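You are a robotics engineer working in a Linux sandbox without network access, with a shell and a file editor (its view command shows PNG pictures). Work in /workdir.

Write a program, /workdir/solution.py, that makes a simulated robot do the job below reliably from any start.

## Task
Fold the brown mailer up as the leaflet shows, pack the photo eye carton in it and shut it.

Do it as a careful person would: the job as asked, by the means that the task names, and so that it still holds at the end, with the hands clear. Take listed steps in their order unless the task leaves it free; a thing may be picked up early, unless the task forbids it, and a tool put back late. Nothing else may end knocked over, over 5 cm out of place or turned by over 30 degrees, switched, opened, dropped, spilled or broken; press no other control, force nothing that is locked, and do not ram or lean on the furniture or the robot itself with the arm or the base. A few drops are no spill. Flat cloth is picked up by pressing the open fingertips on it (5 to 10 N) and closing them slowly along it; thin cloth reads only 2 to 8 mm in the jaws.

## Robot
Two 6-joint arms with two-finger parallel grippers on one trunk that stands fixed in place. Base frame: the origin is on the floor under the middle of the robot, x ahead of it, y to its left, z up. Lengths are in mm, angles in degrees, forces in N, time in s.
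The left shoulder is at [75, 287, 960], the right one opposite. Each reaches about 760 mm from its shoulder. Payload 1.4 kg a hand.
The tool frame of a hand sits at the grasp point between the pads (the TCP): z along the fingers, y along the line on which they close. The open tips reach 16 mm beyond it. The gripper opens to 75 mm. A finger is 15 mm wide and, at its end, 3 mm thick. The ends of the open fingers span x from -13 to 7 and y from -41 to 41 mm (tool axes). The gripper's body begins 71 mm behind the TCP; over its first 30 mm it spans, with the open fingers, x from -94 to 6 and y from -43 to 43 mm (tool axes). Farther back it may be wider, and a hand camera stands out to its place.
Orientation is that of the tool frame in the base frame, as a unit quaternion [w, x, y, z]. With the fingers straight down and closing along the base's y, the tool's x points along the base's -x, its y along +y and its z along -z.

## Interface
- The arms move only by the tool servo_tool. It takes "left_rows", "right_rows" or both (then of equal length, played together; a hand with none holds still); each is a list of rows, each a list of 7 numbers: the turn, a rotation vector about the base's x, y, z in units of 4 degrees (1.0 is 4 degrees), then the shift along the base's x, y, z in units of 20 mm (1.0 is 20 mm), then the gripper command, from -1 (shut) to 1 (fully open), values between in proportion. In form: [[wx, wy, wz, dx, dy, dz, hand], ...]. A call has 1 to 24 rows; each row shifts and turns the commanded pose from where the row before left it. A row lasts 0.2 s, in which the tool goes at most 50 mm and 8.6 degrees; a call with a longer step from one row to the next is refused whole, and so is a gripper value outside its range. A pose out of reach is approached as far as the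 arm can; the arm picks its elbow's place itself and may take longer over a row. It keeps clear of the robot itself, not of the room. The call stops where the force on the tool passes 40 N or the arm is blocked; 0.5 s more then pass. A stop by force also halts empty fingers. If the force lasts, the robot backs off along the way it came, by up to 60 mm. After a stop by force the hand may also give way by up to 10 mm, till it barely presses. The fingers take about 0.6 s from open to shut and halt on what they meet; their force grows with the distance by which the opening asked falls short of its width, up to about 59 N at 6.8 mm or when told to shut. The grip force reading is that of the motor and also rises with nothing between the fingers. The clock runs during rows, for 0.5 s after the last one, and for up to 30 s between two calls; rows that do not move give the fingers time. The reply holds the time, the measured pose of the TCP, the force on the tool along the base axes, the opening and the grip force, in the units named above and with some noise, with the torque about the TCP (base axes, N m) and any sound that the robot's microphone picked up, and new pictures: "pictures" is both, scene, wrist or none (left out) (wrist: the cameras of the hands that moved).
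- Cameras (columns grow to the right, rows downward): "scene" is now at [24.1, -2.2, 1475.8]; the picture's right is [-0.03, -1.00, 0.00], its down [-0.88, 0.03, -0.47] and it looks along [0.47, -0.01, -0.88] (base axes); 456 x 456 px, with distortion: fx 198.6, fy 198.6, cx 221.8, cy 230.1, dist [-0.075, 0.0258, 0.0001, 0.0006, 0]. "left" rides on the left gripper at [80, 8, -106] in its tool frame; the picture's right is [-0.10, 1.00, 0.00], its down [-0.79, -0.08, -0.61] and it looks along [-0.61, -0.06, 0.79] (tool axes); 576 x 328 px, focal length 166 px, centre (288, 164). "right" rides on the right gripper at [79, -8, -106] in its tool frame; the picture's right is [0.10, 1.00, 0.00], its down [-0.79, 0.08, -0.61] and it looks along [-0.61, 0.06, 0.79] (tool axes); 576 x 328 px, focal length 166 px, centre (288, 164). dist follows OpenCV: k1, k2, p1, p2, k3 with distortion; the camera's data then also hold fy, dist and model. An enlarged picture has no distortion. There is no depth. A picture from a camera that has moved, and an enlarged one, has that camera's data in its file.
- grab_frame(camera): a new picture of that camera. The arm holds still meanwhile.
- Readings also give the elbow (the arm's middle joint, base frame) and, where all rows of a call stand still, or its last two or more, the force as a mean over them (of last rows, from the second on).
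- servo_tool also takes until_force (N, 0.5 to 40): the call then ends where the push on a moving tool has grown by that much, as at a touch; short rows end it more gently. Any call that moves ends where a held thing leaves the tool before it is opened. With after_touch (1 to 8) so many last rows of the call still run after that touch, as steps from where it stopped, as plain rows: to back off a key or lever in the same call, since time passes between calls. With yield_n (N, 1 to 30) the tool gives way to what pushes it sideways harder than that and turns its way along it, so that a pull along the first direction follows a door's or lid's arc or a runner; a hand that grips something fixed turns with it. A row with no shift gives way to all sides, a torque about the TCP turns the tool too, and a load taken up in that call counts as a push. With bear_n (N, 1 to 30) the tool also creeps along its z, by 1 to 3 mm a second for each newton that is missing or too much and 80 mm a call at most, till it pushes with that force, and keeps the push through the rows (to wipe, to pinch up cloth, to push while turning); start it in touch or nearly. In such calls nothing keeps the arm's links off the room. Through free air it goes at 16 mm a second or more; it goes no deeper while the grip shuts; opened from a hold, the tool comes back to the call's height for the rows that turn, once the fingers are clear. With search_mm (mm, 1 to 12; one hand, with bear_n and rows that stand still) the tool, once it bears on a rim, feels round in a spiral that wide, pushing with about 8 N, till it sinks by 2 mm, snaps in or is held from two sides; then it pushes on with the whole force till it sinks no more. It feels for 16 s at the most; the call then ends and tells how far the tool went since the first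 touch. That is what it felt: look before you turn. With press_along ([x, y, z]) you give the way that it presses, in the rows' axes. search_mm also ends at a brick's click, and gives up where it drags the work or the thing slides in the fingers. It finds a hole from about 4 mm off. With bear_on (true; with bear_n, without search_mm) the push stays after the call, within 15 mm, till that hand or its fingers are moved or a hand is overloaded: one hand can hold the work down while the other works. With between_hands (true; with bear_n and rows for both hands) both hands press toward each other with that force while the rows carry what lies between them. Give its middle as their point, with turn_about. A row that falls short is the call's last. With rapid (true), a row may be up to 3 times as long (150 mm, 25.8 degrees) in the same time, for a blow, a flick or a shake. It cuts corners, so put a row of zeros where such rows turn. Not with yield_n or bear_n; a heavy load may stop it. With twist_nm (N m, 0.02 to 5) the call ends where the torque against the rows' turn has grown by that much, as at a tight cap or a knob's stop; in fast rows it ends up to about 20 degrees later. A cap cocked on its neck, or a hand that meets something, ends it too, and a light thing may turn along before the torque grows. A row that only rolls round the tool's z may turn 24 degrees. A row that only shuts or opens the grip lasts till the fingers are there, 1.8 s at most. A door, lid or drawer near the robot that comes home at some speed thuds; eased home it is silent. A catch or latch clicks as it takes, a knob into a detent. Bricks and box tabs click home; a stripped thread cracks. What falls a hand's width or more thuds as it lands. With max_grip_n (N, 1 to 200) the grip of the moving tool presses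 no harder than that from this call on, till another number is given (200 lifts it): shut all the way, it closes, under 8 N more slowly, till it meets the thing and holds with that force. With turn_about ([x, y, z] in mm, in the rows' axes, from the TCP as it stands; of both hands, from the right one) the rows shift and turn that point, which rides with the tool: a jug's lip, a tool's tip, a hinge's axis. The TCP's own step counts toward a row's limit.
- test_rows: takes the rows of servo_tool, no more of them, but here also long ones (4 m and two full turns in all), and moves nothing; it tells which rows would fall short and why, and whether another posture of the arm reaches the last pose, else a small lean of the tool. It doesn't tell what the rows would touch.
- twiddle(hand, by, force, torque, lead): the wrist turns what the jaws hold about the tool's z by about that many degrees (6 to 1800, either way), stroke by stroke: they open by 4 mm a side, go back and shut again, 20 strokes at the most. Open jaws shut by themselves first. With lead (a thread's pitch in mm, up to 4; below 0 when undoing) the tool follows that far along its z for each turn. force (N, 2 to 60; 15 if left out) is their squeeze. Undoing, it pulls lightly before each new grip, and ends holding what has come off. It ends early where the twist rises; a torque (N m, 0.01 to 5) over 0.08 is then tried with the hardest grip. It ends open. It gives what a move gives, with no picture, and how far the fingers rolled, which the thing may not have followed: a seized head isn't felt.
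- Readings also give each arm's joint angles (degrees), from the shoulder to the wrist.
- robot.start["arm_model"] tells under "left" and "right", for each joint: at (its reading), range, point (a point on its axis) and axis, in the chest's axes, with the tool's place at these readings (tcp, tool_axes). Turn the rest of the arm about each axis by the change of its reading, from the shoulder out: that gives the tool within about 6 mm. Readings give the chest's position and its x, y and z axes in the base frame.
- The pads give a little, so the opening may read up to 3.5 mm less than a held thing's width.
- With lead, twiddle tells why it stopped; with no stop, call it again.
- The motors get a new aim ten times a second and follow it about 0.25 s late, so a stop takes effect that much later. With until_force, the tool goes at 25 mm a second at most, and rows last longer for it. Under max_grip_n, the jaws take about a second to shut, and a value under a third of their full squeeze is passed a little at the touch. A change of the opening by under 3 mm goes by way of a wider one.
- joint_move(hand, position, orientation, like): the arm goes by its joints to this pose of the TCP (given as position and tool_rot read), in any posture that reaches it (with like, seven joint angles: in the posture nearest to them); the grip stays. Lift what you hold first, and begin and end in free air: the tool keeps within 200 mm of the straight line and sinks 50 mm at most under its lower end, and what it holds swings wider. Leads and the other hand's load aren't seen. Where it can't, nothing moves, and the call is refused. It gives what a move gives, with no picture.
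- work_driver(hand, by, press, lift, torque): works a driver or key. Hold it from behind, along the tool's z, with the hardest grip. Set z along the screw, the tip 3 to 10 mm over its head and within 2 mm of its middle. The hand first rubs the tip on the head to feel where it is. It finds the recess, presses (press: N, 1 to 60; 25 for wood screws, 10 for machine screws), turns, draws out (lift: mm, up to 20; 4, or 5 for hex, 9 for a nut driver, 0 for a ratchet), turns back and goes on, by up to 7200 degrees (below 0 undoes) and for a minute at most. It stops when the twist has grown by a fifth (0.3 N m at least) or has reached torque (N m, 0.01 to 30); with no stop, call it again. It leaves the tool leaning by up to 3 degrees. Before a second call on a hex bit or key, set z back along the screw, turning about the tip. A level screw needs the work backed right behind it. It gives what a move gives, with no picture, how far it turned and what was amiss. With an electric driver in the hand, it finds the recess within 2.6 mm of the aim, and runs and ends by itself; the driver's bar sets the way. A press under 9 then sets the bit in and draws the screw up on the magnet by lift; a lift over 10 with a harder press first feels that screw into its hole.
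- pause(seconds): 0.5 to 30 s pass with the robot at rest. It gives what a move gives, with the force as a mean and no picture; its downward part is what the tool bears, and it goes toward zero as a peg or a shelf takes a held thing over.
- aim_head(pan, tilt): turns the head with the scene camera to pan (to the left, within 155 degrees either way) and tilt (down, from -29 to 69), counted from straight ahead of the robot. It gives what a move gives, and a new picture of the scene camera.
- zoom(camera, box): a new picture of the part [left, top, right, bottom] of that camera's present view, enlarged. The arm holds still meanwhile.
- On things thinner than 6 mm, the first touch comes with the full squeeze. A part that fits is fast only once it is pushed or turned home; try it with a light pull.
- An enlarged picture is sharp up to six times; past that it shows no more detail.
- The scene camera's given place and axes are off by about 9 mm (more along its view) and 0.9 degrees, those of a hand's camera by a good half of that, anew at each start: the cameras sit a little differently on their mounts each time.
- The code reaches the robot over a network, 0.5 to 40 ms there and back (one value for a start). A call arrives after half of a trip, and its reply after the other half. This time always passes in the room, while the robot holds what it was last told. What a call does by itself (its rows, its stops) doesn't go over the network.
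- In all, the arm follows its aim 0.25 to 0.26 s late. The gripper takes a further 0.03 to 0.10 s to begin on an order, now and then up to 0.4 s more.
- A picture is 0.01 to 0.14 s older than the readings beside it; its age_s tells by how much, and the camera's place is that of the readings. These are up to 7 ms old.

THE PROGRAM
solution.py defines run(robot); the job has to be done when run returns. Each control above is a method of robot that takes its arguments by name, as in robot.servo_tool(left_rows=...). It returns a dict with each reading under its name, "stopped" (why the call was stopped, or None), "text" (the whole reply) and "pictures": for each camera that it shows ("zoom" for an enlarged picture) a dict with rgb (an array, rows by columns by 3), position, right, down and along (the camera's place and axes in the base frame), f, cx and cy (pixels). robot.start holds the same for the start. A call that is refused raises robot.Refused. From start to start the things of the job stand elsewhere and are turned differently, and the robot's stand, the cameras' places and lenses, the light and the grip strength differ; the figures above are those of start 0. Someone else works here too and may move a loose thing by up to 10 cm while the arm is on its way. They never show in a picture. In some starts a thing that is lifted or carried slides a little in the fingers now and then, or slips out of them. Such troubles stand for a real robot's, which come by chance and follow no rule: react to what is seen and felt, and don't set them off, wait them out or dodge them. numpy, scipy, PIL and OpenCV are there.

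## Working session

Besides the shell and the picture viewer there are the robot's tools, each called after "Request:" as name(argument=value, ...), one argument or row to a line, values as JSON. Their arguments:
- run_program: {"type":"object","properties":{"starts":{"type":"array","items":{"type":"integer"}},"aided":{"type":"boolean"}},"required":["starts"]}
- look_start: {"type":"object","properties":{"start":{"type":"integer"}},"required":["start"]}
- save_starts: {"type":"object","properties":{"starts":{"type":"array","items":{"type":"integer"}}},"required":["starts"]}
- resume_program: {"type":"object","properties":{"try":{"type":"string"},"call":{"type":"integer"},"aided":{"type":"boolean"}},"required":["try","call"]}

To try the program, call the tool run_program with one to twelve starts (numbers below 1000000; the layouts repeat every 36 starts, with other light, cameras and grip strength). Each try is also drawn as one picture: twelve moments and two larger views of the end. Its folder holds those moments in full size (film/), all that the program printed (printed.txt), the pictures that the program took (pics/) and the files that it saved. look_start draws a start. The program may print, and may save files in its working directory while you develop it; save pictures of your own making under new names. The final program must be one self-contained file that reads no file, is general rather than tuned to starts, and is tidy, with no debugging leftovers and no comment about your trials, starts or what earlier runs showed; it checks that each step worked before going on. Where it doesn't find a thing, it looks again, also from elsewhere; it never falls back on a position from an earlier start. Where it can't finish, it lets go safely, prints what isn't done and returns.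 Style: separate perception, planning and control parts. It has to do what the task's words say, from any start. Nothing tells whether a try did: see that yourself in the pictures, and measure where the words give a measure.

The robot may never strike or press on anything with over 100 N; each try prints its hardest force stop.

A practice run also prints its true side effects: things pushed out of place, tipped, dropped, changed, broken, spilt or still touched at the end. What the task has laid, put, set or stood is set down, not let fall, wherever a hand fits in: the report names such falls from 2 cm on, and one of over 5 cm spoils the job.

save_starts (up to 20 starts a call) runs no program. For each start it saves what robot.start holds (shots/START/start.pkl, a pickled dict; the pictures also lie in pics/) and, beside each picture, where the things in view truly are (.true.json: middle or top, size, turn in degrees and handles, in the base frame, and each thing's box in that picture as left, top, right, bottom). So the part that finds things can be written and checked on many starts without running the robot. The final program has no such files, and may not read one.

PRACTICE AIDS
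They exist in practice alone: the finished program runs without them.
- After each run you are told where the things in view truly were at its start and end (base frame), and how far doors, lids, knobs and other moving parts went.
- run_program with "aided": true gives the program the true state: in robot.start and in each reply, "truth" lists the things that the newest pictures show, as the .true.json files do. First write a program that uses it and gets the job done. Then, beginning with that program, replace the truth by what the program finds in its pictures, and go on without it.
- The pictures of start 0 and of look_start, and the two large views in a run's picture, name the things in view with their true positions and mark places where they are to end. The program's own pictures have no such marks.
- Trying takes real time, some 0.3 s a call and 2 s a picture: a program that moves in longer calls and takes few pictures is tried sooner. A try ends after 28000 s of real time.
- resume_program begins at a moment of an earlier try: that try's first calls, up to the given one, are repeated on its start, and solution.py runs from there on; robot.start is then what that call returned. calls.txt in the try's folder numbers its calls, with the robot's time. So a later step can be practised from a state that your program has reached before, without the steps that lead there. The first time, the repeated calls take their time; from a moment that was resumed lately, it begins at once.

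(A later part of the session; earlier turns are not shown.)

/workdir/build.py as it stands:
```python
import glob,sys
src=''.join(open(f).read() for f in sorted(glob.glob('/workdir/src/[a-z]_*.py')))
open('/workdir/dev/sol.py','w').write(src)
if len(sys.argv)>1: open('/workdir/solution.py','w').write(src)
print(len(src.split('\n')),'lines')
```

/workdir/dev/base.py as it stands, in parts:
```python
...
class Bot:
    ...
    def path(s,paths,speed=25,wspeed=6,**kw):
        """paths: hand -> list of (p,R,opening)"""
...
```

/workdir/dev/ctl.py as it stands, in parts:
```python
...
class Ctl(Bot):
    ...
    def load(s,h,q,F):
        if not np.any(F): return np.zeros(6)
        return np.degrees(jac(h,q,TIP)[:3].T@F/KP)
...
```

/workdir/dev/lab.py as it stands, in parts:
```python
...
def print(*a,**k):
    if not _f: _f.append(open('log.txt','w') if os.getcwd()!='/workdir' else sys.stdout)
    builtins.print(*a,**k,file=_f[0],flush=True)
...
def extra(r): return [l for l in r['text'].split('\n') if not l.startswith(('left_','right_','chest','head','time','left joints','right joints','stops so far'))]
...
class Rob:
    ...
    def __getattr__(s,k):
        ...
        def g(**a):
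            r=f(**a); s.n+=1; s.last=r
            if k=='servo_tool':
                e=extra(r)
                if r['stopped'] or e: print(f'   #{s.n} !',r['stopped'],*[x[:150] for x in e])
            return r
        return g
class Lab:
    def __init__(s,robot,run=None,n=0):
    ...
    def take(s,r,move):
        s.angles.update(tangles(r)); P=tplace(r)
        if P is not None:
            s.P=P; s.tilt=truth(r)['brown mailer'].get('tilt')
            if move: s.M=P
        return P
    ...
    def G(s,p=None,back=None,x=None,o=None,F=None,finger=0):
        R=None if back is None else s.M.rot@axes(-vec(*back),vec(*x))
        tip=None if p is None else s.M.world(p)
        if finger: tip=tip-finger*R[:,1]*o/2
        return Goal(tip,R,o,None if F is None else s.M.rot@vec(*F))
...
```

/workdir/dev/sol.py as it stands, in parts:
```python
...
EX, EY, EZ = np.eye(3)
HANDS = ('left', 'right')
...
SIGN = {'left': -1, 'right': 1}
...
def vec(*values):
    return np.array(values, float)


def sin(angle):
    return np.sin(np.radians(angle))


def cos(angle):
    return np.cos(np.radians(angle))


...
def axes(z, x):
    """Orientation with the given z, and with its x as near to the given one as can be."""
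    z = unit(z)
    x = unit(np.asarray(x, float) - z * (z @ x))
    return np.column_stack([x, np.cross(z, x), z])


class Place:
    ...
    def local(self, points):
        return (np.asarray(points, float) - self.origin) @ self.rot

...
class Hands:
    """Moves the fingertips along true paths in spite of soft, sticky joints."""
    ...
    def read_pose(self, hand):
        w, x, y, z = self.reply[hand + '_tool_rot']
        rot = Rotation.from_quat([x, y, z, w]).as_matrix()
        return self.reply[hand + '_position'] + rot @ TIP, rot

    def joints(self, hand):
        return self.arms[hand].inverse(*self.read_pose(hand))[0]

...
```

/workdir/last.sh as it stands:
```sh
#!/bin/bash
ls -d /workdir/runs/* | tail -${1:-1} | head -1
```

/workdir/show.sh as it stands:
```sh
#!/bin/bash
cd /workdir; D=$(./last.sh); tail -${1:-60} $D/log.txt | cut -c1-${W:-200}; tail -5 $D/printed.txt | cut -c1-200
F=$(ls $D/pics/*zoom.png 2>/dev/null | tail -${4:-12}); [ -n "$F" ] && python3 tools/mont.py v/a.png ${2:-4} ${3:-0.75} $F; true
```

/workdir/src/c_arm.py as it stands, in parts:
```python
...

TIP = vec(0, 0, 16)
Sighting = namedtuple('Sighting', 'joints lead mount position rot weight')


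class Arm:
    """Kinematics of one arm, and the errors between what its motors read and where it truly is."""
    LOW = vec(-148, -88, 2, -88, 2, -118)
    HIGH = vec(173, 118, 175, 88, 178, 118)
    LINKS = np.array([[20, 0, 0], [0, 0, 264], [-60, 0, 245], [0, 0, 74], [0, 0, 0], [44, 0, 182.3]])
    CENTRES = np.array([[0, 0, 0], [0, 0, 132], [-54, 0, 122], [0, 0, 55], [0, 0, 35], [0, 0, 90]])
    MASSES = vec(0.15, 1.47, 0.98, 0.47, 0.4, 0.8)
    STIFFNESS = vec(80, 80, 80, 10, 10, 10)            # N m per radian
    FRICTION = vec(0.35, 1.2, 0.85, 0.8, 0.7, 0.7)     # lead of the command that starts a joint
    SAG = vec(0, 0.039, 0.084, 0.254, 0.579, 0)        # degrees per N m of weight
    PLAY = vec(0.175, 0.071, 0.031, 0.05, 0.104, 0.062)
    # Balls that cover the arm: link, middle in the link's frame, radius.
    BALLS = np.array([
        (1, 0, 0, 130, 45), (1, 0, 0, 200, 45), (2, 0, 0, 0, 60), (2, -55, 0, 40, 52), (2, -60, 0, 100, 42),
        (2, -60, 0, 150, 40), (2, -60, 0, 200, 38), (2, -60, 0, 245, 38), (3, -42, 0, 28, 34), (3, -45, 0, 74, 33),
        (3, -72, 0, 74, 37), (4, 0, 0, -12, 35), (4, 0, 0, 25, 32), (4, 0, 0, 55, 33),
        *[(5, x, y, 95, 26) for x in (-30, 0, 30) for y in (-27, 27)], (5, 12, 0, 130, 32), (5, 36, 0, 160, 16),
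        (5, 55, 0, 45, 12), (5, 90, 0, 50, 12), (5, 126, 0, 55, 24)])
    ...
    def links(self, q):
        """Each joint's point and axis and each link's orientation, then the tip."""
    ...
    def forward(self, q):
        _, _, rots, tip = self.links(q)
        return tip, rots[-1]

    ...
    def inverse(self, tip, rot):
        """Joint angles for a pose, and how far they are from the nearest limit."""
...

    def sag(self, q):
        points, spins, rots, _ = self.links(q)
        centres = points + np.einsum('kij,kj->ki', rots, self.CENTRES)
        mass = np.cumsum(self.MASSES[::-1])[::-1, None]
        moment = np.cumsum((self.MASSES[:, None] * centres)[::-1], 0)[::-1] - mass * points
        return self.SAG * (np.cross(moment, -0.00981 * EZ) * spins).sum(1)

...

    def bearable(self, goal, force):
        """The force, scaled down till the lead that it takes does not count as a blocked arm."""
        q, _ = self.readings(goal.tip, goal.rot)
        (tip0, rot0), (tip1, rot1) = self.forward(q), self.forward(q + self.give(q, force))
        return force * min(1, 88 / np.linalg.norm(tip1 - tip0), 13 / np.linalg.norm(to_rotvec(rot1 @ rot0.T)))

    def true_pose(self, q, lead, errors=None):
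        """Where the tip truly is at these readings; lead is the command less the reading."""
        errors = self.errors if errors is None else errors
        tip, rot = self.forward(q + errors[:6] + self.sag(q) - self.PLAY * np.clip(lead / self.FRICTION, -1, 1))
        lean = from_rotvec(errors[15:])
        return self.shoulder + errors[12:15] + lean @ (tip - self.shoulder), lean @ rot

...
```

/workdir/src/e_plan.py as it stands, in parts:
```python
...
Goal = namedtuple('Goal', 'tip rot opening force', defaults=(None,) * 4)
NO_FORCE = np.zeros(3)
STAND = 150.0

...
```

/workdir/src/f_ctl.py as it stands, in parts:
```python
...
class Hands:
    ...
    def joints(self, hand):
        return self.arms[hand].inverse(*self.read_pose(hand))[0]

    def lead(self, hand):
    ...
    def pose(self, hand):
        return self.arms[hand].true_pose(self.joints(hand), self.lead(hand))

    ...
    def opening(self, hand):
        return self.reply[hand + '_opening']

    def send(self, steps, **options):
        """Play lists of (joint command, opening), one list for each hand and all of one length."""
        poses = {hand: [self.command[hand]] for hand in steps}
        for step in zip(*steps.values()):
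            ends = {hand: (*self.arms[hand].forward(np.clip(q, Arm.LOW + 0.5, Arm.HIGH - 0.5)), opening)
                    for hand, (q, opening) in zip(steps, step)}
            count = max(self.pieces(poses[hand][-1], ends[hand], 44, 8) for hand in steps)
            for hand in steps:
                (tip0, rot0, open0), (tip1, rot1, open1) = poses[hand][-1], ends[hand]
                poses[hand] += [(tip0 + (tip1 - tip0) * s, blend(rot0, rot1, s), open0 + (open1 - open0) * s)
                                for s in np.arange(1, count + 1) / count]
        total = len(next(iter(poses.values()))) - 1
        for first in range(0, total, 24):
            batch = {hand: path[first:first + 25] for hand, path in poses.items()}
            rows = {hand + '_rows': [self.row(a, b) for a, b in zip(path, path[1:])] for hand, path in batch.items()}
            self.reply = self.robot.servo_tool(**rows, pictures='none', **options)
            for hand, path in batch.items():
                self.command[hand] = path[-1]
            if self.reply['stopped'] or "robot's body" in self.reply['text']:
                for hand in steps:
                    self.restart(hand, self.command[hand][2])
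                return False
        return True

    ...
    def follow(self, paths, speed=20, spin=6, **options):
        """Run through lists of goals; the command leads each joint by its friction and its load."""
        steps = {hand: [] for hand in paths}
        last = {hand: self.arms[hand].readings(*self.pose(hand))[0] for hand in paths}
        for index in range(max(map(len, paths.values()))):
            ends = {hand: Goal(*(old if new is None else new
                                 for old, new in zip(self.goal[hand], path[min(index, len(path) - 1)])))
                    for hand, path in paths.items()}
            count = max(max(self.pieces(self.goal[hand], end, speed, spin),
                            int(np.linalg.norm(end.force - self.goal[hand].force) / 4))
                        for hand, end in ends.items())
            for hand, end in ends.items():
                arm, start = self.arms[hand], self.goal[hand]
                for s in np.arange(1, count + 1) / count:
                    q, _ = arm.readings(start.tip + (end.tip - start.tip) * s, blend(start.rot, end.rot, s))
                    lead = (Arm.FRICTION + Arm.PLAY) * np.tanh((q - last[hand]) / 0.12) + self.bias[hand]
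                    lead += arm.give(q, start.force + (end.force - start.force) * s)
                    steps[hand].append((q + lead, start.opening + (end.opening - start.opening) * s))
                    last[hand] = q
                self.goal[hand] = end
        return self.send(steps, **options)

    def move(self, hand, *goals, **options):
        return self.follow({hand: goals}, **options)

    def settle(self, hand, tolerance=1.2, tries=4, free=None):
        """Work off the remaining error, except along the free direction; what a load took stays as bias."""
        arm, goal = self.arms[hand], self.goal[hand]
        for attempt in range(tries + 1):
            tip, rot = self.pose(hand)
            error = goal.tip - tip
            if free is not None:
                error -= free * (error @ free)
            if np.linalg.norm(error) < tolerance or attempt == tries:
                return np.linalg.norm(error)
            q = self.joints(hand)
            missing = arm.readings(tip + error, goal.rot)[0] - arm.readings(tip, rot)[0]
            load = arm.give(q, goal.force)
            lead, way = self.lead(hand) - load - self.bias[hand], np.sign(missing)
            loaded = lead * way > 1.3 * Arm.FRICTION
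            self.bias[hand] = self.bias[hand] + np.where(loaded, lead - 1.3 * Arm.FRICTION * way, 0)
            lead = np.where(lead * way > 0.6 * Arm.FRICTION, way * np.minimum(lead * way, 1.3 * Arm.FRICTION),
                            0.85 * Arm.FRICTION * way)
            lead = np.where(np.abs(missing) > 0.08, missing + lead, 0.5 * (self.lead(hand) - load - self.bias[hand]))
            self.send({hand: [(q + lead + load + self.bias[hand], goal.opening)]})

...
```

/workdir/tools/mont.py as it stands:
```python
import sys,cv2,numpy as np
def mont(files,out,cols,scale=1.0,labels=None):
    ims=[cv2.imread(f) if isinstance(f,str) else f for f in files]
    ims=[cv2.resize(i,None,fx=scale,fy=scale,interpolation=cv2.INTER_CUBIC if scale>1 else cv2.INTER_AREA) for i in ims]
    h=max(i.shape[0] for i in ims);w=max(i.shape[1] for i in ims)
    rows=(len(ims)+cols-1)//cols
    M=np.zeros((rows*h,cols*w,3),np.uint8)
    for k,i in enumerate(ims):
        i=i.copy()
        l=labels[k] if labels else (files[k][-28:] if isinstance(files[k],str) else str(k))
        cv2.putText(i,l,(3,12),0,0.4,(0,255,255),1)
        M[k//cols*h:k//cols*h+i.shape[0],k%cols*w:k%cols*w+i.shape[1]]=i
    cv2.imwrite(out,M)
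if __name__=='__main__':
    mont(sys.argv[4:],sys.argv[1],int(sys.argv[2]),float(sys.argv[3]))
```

Request:
resume_program(
  try="runs/029_start14",
  call=48,
  aided=true,
)

```text
start 14: the program ran to its end; ended at 204 s after 168 calls; force stops 0; side effects: none; picture: runs/032_start14/film.png
truly, at the start (base frame, mm): brown mailer middle [382.0, 86.0, 731.0], turned -81.0 degrees; photo eye carton middle [549.0, -175.0, 743.0], turned 117.0 degrees; brown mailer inside top [386.0, 86.0, 733.0], turned -81.0 degrees; brown mailer left front ear middle [283.0, 185.0, 731.0], turned to -0.0 degrees (shut 90.0, open 0.0); brown mailer front wall middle [301.0, 72.0, 731.0], turned to 0.0 degrees (shut 90.0, open 0.0); brown mailer left outer wall middle [363.0, 204.0, 731.0], turned to -0.0 degrees (shut 90.0, open 0.0); brown mailer left wall top middle [358.0, 233.0, 731.0], turned to 0.0 degrees (shut 90.0, open 0.0); brown mailer left inner wall middle [353.0, 262.0, 731.0], turned to 0.0 degrees (shut 90.0, open 0.0); brown mailer left back ear middle [444.0, 212.0, 731.0], turned to 0.0 degrees (shut 90.0, open 0.0); brown mailer back wall middle [465.0, 99.0, 731.0], turned to -0.0 degrees (shut 90.0, open 0.0); brown mailer right front ear middle [321.0, -41.0, 731.0], turned to -0.0 degrees (shut 90.0, open 0.0); brown mailer right outer wall middle [402.0, -33.0, 731.0], turned to -0.0 degrees (shut 90.0, open 0.0); brown mailer left lid wing middle [529.0, 212.0, 731.0], turned to 0.0 degrees (shut 90.0, open 0.0); brown mailer right wall top middle [407.0, -62.0, 731.0], turned to 0.0 degrees (shut 90.0, open 0.0); brown mailer right back ear middle [482.0, -14.0, 731.0], turned to 0.0 degrees (shut 90.0, open 0.0); brown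 mailer lid middle [545.0, 112.0, 731.0], turned to -0.0 degrees (shut 90.0, open 0.0)
truly, at the end (base frame, mm): brown mailer middle [342.0, 111.0, 732.0], turned -89.0 degrees; photo eye carton middle [549.0, -175.0, 743.0], turned 117.0 degrees; brown mailer inside top [346.0, 112.0, 733.0], turned -89.0 degrees; leaflet middle [595.0, 368.0, 863.0], turned -39.0 degrees; brown mailer left inner wall middle [338.0, 291.0, 732.0], turned to -0.0 degrees (shut 90.0, open 0.0); brown mailer left wall top middle [338.0, 261.0, 732.0], turned to 0.4 degrees (shut 90.0, open 0.0); brown mailer left outer wall middle [339.0, 231.0, 732.0], turned to -0.0 degrees (shut 90.0, open 0.0); brown mailer left back ear middle [421.0, 228.0, 732.0], turned to 0.0 degrees (shut 90.0, open 0.0); brown mailer right inner wall middle [347.0, -68.0, 732.0], turned to -0.0 degrees (shut 90.0, open 0.0); brown mailer left front ear middle [258.0, 224.0, 732.0], turned to 0.0 degrees (shut 90.0, open 0.0); brown mailer left lid wing middle [505.0, 217.0, 732.0], turned to 0.0 degrees (shut 90.0, open 0.0)
truly, parts that move: brown mailer left front ear turns from 90 (shut) to 0 (open) degrees: -0 at the start, -0 to -0 on the way, 0 at the end; brown mailer front wall turns from 90 (shut) to 0 (open) degrees: 0 at the start, 0 to 0.1 on the way, 0.1 at the end; brown mailer left outer wall turns from 90 (shut) to 0 (open) degrees: -0 at the start, -0 to -0 on the way, -0 at the end; brown mailer left wall top turns from 90 (shut) to 0 (open) degrees: 0 at the start, 0 to 0.4 on the way, 0.4 at the end; brown mailer left inner wall turns from 90 (shut) to 0 (open) degrees: 0 at the start, 0 to 0 on the way, -0 at the end; brown mailer left back ear turns from 90 (shut) to 0 (open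) degrees: 0 at the start, 0 to 0 on the way, 0 at the end; brown mailer back wall turns from 90 (shut) to 0 (open) degrees: -0 at the start, -0 to -0 on the way, 0 at the end; brown mailer right front ear turns from 90 (shut) to 0 (open) degrees: -0 at the start, -0 to -0 on the way, 0 at the end
```

```bash
cd /workdir; cat $(./last.sh)/log.txt | cut -c1-200 | head -5; python3 - <<'E'
import numpy as np,glob,cv2
A=np.load(glob.glob('/workdir/runs/032*/fr.npy')[0]); n=len(A)//4
im=np.full((2*200,6*200,3),255,np.uint8)
cols=[(255,0,0),(0,160,0),(0,0,255),(0,0,0)]
for h in range(2):
  for j in range(6):
    cv2.rectangle(im,(j*200,h*200),(j*200+200,h*200+200),(180,180,180)); cv2.line(im,(j*200,h*200+100),(j*200+200,h*200+100),(220,220,220))
    for k in (-1,1): cv2.line(im,(j*200,h*200+100+40*k),(j*200+200,h*200+100+40*k),(235,235,235))
    for p in range(4):
        a=A[p*n:(p+1)*n,h]; pts=np.c_[j*200+100+a[:,2]*30,h*200+100-a[:,9+j]*40].astype(np.int32); cv2.polylines(im,[pts],False,cols[p])
cv2.imwrite('/workdir/v/a.png',im)
np.set_printoptions(precision=2,suppress=True,linewidth=200)
for h in range(2):
  for p in range(4):
    a=A[p*n:(p+1)*n,h]; print(h,a[0,:2],'up',a[7:11,9:15].mean(0),'down',a[23:31,9:15].mean(0),'grav',(a[0,15:21]/np.array([1,.039,.084,.254,.579,1]))[1:4])
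E
```

```text
0 [330.   0.] up [0.28 1.23 0.46 0.77 0.77 0.53] down [-0.39 -1.41 -1.01 -0.71 -0.64 -0.46] grav [8.96 5.24 0.05]
0 [450.   0.] up [ 0.25  2.07 -0.86  1.09  0.8   0.52] down [-0.35 -1.36 -1.41 -0.27 -0.58 -0.41] grav [12.65  5.44  0.07]
0 [570.  25.] up [ 0.31  1.92 -0.65  1.34  0.75  0.64] down [-0.41 -1.36 -0.99 -0.28 -0.73 -0.46] grav [13.72  6.25  0.89]
0 [450.  50.] up [0.62 1.16 0.31 1.21 1.04 0.86] down [-0.36 -1.12 -1.09 -1.26 -0.64 -0.51] grav [7.86 5.89 1.48]
1 [330.   0.] up [0.34 1.2  0.83 0.24 0.59 0.49] down [-0.49 -1.52 -0.88 -0.79 -0.68 -0.85] grav [ 9.2   5.12 -0.05]
1 [450.   0.] up [0.34 1.5  0.3  0.46 0.64 0.51] down [-0.43 -1.96 -0.8  -0.73 -0.55 -0.72] grav [12.81  5.3  -0.05]
1 [570.  25.] up [ 0.4   0.89  0.42 -0.14  0.71  0.68] down [-0.42 -1.98 -0.41 -1.16 -0.57 -0.83] grav [13.96  6.1   0.79]
1 [450.  50.] up [0.32 1.27 0.55 0.57 0.63 0.58] down [-0.5  -1.19 -1.01 -1.4  -0.69 -0.84] grav [8.08 5.78 1.39]cat: /workdir/runs/032_start14/log.txt: No such file or directory
```

View /workdir/v/a.png

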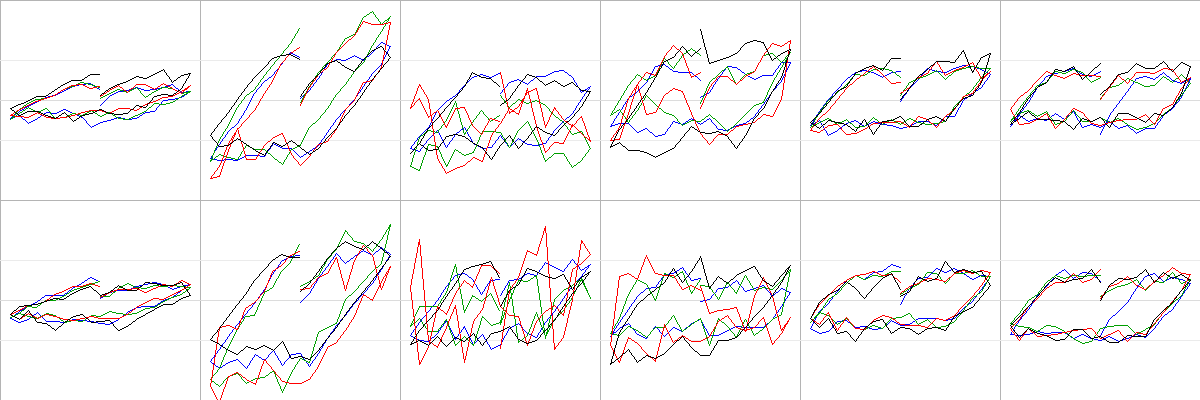

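```bash
cd /workdir; python3 - <<'E'
import sys; sys.path.insert(0,'/workdir/dev')
from lab import *
np.set_printoptions(precision=2,suppress=True,linewidth=200)
A=np.load(glob.glob('/workdir/runs/032*/fr.npy')[0]); n=len(A)//4
a=A[2*n:3*n,1]; print(a[:16,4]); print(a[:16,5]); print(a[:16,6])
for f in sorted(glob.glob('/workdir/runs/0[23]*/state*.pkl'))[-9:]:
    d=pickle.load(open(f,'rb'))[0]; H=Hands.__new__(Hands); H.__dict__.update(d)
    for h in HANDS:
        j=np.array(H.reply[h+'_joint angles'])[[0,1,3,4,5,6]]; print(f[14:],h[0],j,H.joints(h)-j, H.arms[h].forward(j)[0]-H.read_pose(h)[0])
print(H.reply['right_tool_rot'],H.reply['right_position'])
E
```

```text
[-0.25  0.01  0.04  0.24  0.14  1.27  0.82  0.74  1.29  2.44  2.15  2.25  2.41  1.97  2.22  2.27]
[ 1.2   0.06  0.05 -0.33  0.08 -0.33  3.03  3.03  2.39  1.22  1.87  1.79  1.65  2.49  1.94  1.78]
[-0.34  0.64  0.86  1.13  1.39  2.3   1.71  1.55  2.3   3.47  3.44  3.54  3.52  2.54  2.5   2.26]
023_start14/state68.pkl l [14.6 44.2 88.3 41.1 79.3 26. ] [ 0.    0.04 -0.04 -0.03 -0.04 -0.06] [-0.18  0.14  0.1 ]
023_start14/state68.pkl r [ 48.4  54.8  78.8  31.2  88.4 -49.7] [-0.03  0.04  0.06 -0.06  0.03 -0.06] [-0.07  0.47  0.58]
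025_start14/state65.pkl l [16.7 47.1 83.  45.1 83.8 28. ] [-0.02  0.02  0.09 -0.1  -0.02 -0.01] [ 0.17 -0.12  0.48]
025_start14/state65.pkl r [ 48.4  54.8  78.8  31.2  88.4 -49.7] [-0.    0.08 -0.03 -0.    0.03 -0.04] [-0.07  0.17  0.48]
025_start14/state68.pkl l [13.8 47.8 85.4 45.8 89.7 25.3] [ 0.01  0.1  -0.07 -0.01 -0.08 -0.12] [-0.06  0.28  0.4 ]
025_start14/state68.pkl r [ 48.4  54.8  78.8  31.2  88.5 -49.7] [-0.    0.08 -0.03 -0.   -0.07 -0.04] [ 0.16 -0.05  0.53]
025_start14/state76.pkl l [ 27.5  19.5 142.5 -16.8 111.9  32.4] [ 0.01  0.11 -0.07 -0.    0.06  0.02] [-0.21 -0.03  0.3 ]
025_start14/state76.pkl r [ 48.4  54.9  78.7  31.2  88.4 -49.8] [ 0.02 -0.02  0.07  0.    0.02 -0.08] [0.29 0.17 0.12]
027_start14/state61.pkl l [-3.9 64.8 63.8 42.3 47.8 12.5] [-0.   -0.13  0.26 -0.33  0.04  0.15] [-0.22 -0.05  0.06]
027_start14/state61.pkl r [ 38.6  65.4  59.7  35.6  85.1 -88.7] [ 0.04  0.03  0.1  -0.09  0.05 -0.06] [ 0.37 -0.01  0.72]
027_start14/state73.pkl l [-5.  67.8 64.  42.3 45.6  9. ] [ 0.    0.12 -0.22  0.19 -0.04 -0.07] [-0.12  0.07  0.  ]
027_start14/state73.pkl r [ 51.1  44.5  98.9  21.8  88.9 -46.9] [ 0.03  0.09  0.01 -0.05  0.04  0.07] [0.24 0.06 0.61]
027_start14/state85.pkl l [  2.2  14.1 151.1 -35.3  58.9  12.1] [ 0.08 -0.    0.   -0.1   0.03  0.07] [-0.19  0.44 -0.27]
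027_start14/state85.pkl r [ 51.2  44.7  98.7  22.1  89.  -46.9] [-0.03  0.03 -0.09  0.05  0.04  0.02] [-0.49 -0.   -0.16]
029_start14/state48.pkl l [-41.5   1.9 109.6  67.1  90.9 -39.3] [-0.04 -0.    0.09 -0.01 -0.06 -0.08] [0.34 0.25 0.39]
029_start14/state48.pkl r [-31.9   3.4 110.1  68.5  91.3 -28.6] [-0.09 -0.03  0.07 -0.13 -0.04 -0.05] [0.   0.33 0.28]
030_start14/state59.pkl l [16.4 48.1 90.6 28.6 86.8 -9.6] [ 0.02  0.04 -0.1   0.02  0.03 -0.05] [-0.4   0.14 -0.06]
030_start14/state59.pkl r [33.4 72.7 41.6 49.1 94.6 34.6] [-0.05  0.    0.11 -0.08  0.06 -0.08] [-0.23  0.77  0.53]
[0.142, 0.016, 0.989, 0.047] [516.7, 14.2, 750.0]
```

```bash
cd /workdir; python3 - <<'E'
p='src/c_arm.py'; s=open(p).read()
s=s.replace("""    FRICTION = vec(0.35, 1.2, 0.85, 0.8, 0.7, 0.7)     # lead of the command that starts a joint
""","""    FRICTION = vec(0.37, 0.47, 0.4, 0.62, 0.65, 0.62)  # lead of the command that starts an unloaded joint
    BINDING = vec(0.086, 0.086, 0.086, 0.38, 0.38, 0.38)  # and its growth for each N m of load
""")
old=s[s.index("    def sag(self, q):"):s.index("    def bearable")]
new='''    def weight(self, q):
        """The torque of the arm's weight about each joint."""
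        points, spins, rots, _ = self.links(q)
        centres = points + np.einsum('kij,kj->ki', rots, self.CENTRES)
        mass = np.cumsum(self.MASSES[::-1])[::-1, None]
        moment = np.cumsum((self.MASSES[:, None] * centres)[::-1], 0)[::-1] - mass * points
        return (np.cross(moment, -0.00981 * EZ) * spins).sum(1)

    def sag(self, q):
        return self.SAG * self.weight(q)

    def levers(self, q):
        """The tip's shift for a radian of each joint."""
        points, spins, _, tip = self.links(q)
        return np.cross(spins, tip - points)

    def give(self, q, force):
        """The lead of the command over the joints that makes the tip push with this force."""
        return np.degrees(self.levers(q) @ force / 1000 / self.STIFFNESS)

    def friction(self, q, force=NO_FORCE):
        return self.FRICTION + self.BINDING * np.abs(self.weight(q) - self.levers(q) @ force / 1000)

'''
s=s.replace(old,new).replace("np.clip(lead / self.FRICTION, -1, 1))","np.clip(lead / self.friction(q), -1, 1))").replace("TIP = vec(0, 0, 16)\n","TIP = vec(0, 0, 16)\nNO_FORCE = np.zeros(3)\n")
open(p,'w').write(s)
p='src/e_plan.py'; s=open(p).read(); s=s.replace("NO_FORCE = np.zeros(3)\n",""); open(p,'w').write(s)
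p='src/f_ctl.py'; s=open(p).read()
s=s.replace("""        return self.arms[hand].inverse(*self.read_pose(hand))[0]
""","""        \"\"\"The joint readings, refined by the finer reading of the tip's place.\"\"\"
        arm, q = self.arms[hand], np.delete(self.reply[hand + '_joint angles'], 2)
        levers = np.radians(arm.levers(q))
        return q + levers @ np.linalg.solve(levers.T @ levers + 4 * np.eye(3), self.read_pose(hand)[0] - arm.forward(q)[0])
""")
s=s.replace("""                    lead = (Arm.FRICTION + Arm.PLAY) * np.tanh((q - last[hand]) / 0.12) + self.bias[hand]
                    lead += arm.give(q, start.force + (end.force - start.force) * s)
""","""                    force = start.force + (end.force - start.force) * s
                    lead = (arm.friction(q, force) + Arm.PLAY) * np.tanh((q - last[hand]) / 0.12)
                    lead += arm.give(q, force) + self.bias[hand]
""")
s=s.replace("load = arm.give(q, goal.force)","load, friction = arm.give(q, goal.force), arm.friction(q, goal.force)").replace("Arm.FRICTION","friction")
s=s.replace('''"robot's body" in self''',"""'would meet' in self""")
open(p,'w').write(s)
p='dev/lab.py'; s=open(p).read()
s=s.replace("""                e=extra(r)
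""","""                e=extra(r)
                with open('kin.txt','a') as fk:
                    for h in HANDS: fk.write(' '.join(map(str,[SIGN[h],*r[h+'_joint angles'],*r[h+'_position'],*r[h+'_tool_rot'],*r['chest position'],*np.ravel(r['chest axes'])]))+'\\n')
""")
open(p,'w').write(s)
E
python3 build.py; grep -n "friction" src/f_ctl.py | head -20
cat > solution.py <<'E'
import sys; sys.path.insert(0,'/workdir/dev')
from lab import *
def run(robot):
    L=Lab(robot,'030',59); H=L.H; G=L.G; h='right'; print(H.bias[h]); H.bias[h]*=0
    fs=1 if (axes(-EZ,-EY)[:,1]@EX)>0 else -1
    def fin(): p,R=H.pose(h); return L.M.local(p+fs*R[:,1]*H.opening(h)/2+7*R[:,0])
    for l,F,Fz in ((20,5,-2),(20,3,-1),(20,5,-4)):
            def sc(x,z,t,F,Fz=0,y=180,o=75): return G((x,y,z+7*sin(l)*cos(t)),(sin(t),-sin(l)*cos(t),cos(t)*cos(l)),(0,-1,0),o,(-F,0,Fz),finger=fs)
            H.move(h,sc(133,12,6,0),sc(133,-1,6,0,-2),speed=6); a=fin()
            H.move(h,sc(126,-1,6,0,-1),sc(126,-1,6,F,Fz),speed=3); print('==',l,F,Fz,a,fin(),(np.array(H.reply[h+'_ft_force'])@L.M.rot).round())
            for t in (20,32,44,54):
                H.move(h,sc(126,3*sin(t)-1,t,F,Fz),spin=4); b=fin()
                r=L.rob.grab_frame(camera=h); P=L.take(r,False)
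                print(t,b,'W',L.angles['right wing'],L.M.local(P.origin)[:2] if P else '',(np.array(H.reply[h+'_ft_force'])@L.M.rot).round())
            H.move(h,sc(140,2,45,0),sc(140,30,20,0),sc(112,30,6,0),sc(117,1,6,0,-2),sc(117,15,6,0),speed=8)
E
```

```text
623 lines
81:        """Run through lists of goals; the command leads each joint by its friction and its load."""
96:                    lead = (arm.friction(q, force) + Arm.PLAY) * np.tanh((q - last[hand]) / 0.12)
118:            load, friction = arm.give(q, goal.force), arm.friction(q, goal.force)
120:            loaded = lead * way > 1.3 * friction
121:            self.bias[hand] = self.bias[hand] + np.where(loaded, lead - 1.3 * friction * way, 0)
122:            lead = np.where(lead * way > 0.6 * friction, way * np.minimum(lead * way, 1.3 * friction),
123:                            0.85 * friction * way)
```

Request:
resume_program(
  try="runs/030_start14",
  call=59,
  aided=true,
)

```text
start 14: the program ran to its end; ended at 123 s after 33 calls; force stops 0; side effects: mailer lid is still touched; picture: runs/033_start14/film.png
truly, at the start (base frame, mm): brown mailer middle [382.0, 86.0, 731.0], turned -81.0 degrees; photo eye carton middle [549.0, -175.0, 743.0], turned 117.0 degrees; brown mailer inside top [386.0, 86.0, 733.0], turned -81.0 degrees; brown mailer left front ear middle [283.0, 185.0, 731.0], turned to -0.0 degrees (shut 90.0, open 0.0); brown mailer front wall middle [301.0, 72.0, 731.0], turned to 0.0 degrees (shut 90.0, open 0.0); brown mailer left outer wall middle [363.0, 204.0, 731.0], turned to -0.0 degrees (shut 90.0, open 0.0); brown mailer left wall top middle [358.0, 233.0, 731.0], turned to 0.0 degrees (shut 90.0, open 0.0); brown mailer left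 inner wall middle [353.0, 262.0, 731.0], turned to 0.0 degrees (shut 90.0, open 0.0); brown mailer left back ear middle [444.0, 212.0, 731.0], turned to 0.0 degrees (shut 90.0, open 0.0); brown mailer back wall middle [465.0, 99.0, 731.0], turned to -0.0 degrees (shut 90.0, open 0.0); brown mailer right front ear middle [321.0, -41.0, 731.0], turned to -0.0 degrees (shut 90.0, open 0.0); brown mailer right outer wall middle [402.0, -33.0, 731.0], turned to -0.0 degrees (shut 90.0, open 0.0); brown mailer left lid wing middle [529.0, 212.0, 731.0], turned to 0.0 degrees (shut 90.0, open 0.0); brown mailer right wall top middle [407.0, -62.0, 731.0], turned to 0.0 degrees (shut 90.0, open 0.0); brown mailer right back ear middle [482.0, -14.0, 731.0], turned to 0.0 degrees (shut 90.0, open 0.0); brown mailer lid middle [545.0, 112.0, 731.0], turned to -0.0 degrees (shut 90.0, open 0.0)
truly, at the end (base frame, mm): brown mailer middle [342.0, 111.0, 732.0], turned -88.0 degrees; photo eye carton middle [549.0, -175.0, 743.0], turned 117.0 degrees; brown mailer inside top [346.0, 111.0, 733.0], turned -88.0 degrees; brown mailer right lid wing middle [511.0, 15.0, 732.0], turned to -0.0 degrees (shut 90.0, open 0.0); brown mailer left lid wing middle [505.0, 217.0, 732.0], turned to 0.4 degrees (shut 90.0, open 0.0); brown mailer lid middle [507.0, 116.0, 731.0], turned to 0.1 degrees (shut 90.0, open 0.0); brown mailer left back ear middle [421.0, 228.0, 732.0], turned to 0.2 degrees (shut 90.0, open 0.0); brown mailer back wall middle [426.0, 114.0, 731.0], turned to -0.1 degrees (shut 90.0, open 0.0); brown mailer right back ear middle [427.0, -1.0, 732.0], turned to 0.0 degrees (shut 90.0, open 0.0); brown mailer tuck flap middle [585.0, 118.0, 732.0], turned to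 0.1 degrees (shut 90.0, open 0.0); brown mailer left outer wall middle [339.0, 231.0, 732.0], turned to 0.0 degrees (shut 90.0, open 0.0); brown mailer left wall top middle [338.0, 261.0, 732.0], turned to 0.4 degrees (shut 90.0, open 0.0); brown mailer right outer wall middle [346.0, -9.0, 732.0], turned to -0.0 degrees (shut 90.0, open 0.0); brown mailer left inner wall middle [337.0, 290.0, 732.0], turned to -0.0 degrees (shut 90.0, open 0.0); brown mailer right wall top middle [347.0, -39.0, 732.0], turned to 0.2 degrees (shut 90.0, open 0.0); limit switch carton middle [686.0, -49.0, 743.0], turned 48.0 degrees
truly, parts that move: brown mailer left front ear turns from 90 (shut) to 0 (open) degrees: -0 at the start, -0 to -0 on the way, -0 at the end; brown mailer front wall turns from 90 (shut) to 0 (open) degrees: 0 at the start, 0 to 0 on the way, 0 at the end; brown mailer left outer wall turns from 90 (shut) to 0 (open) degrees: -0 at the start, -0 to 0.1 on the way, 0 at the end; brown mailer left wall top turns from 90 (shut) to 0 (open) degrees: 0 at the start, 0 to 0.4 on the way, 0.4 at the end; brown mailer left inner wall turns from 90 (shut) to 0 (open) degrees: 0 at the start, 0 to 0 on the way, -0 at the end; brown mailer left back ear turns from 90 (shut) to 0 (open) degrees: 0 at the start, 0 to 0.2 on the way, 0.2 at the end; brown mailer back wall turns from 90 (shut) to 0 (open) degrees: -0 at the start, -0.1 to -0 on the way, -0.1 at the end; brown mailer right front ear turns from 90 (shut) to 0 (open) degrees: -0 at the start, -0 to -0 on the way, -0 at the end
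```

```bash
cd /workdir; ./show.sh 40 5 0.55
```

```text
[ 0.   0.   0.3 -0.1  0.1  0. ]
== 20 5 -2 [137.7 169.9  -0.5] [122.9 170.   -0.2] [ 11. -10.   1.]
20 [123.7 170.2   1.2] W 0.9 [ 0.1 -0. ] [-0.  6.  1.]
32 [123.9 170.3   2.2] W 1.6 [ 0.1 -0. ] [0. 5. 0.]
44 [124.3 170.1   2.2] W 2.0 [ 0.1 -0. ] [4. 1. 5.]
54 [124.4 170.1   2.7] W 2.3 [ 0.1 -0. ] [4. 1. 5.]
== 20 3 -1 [135.5 166.5  -0.5] [133.  166.3  -0.2] [ 3. -4.  3.]
20 [125.1 168.6   1.1] W -0.0 [ 0.1 -0. ] [-4.  6. -1.]
32 [123.8 173.8   1.7] W 0.2 [ 0.1 -0. ] [-2.  7. -1.]
44 [123.7 174.9   2.2] W 0.2 [ 0.1 -0. ] [2. 1. 4.]
54 [123.6 174.9   2.8] W 0.5 [ 0.1 -0. ] [1. 0. 3.]
== 20 5 -4 [132.8 170.9  -0.5] [127.7 169.9  -0.2] [ 8. -8.  6.]
20 [124.9 169.5   0.7] W -0.0 [0.1 0.2] [-1.  5.  4.]
32 [125.7 169.8   2. ] W -0.0 [0.1 0.2] [1. 5. 3.]
44 [124.4 173.7   1.8] W 0.0 [0.1 0.2] [ 3. -0.  7.]
54 [124.7 174.    2.2] W 0.4 [0.1 0.2] [4. 0. 6.]
```

```bash
cd /workdir && ls && wc -l src/*.py dev/*.py tools/*.py
```

```text
build.py
dev
last.sh
pics
runs
shots
show.sh
solution.py
src
start0
tools
v
   91 src/a_geom.py
   92 src/b_card.py
  137 src/c_arm.py
  117 src/d_see.py
   52 src/e_plan.py
  133 src/f_ctl.py
  131 dev/base.py
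   48 dev/card.py
   64 dev/ctl.py
  116 dev/lab.py
  622 dev/sol.py
   50 dev/vis.py
   22 tools/armfit.py
   17 tools/geo.py
   15 tools/mont.py
   18 tools/plot.py
   14 tools/top.py
 1739 total
```

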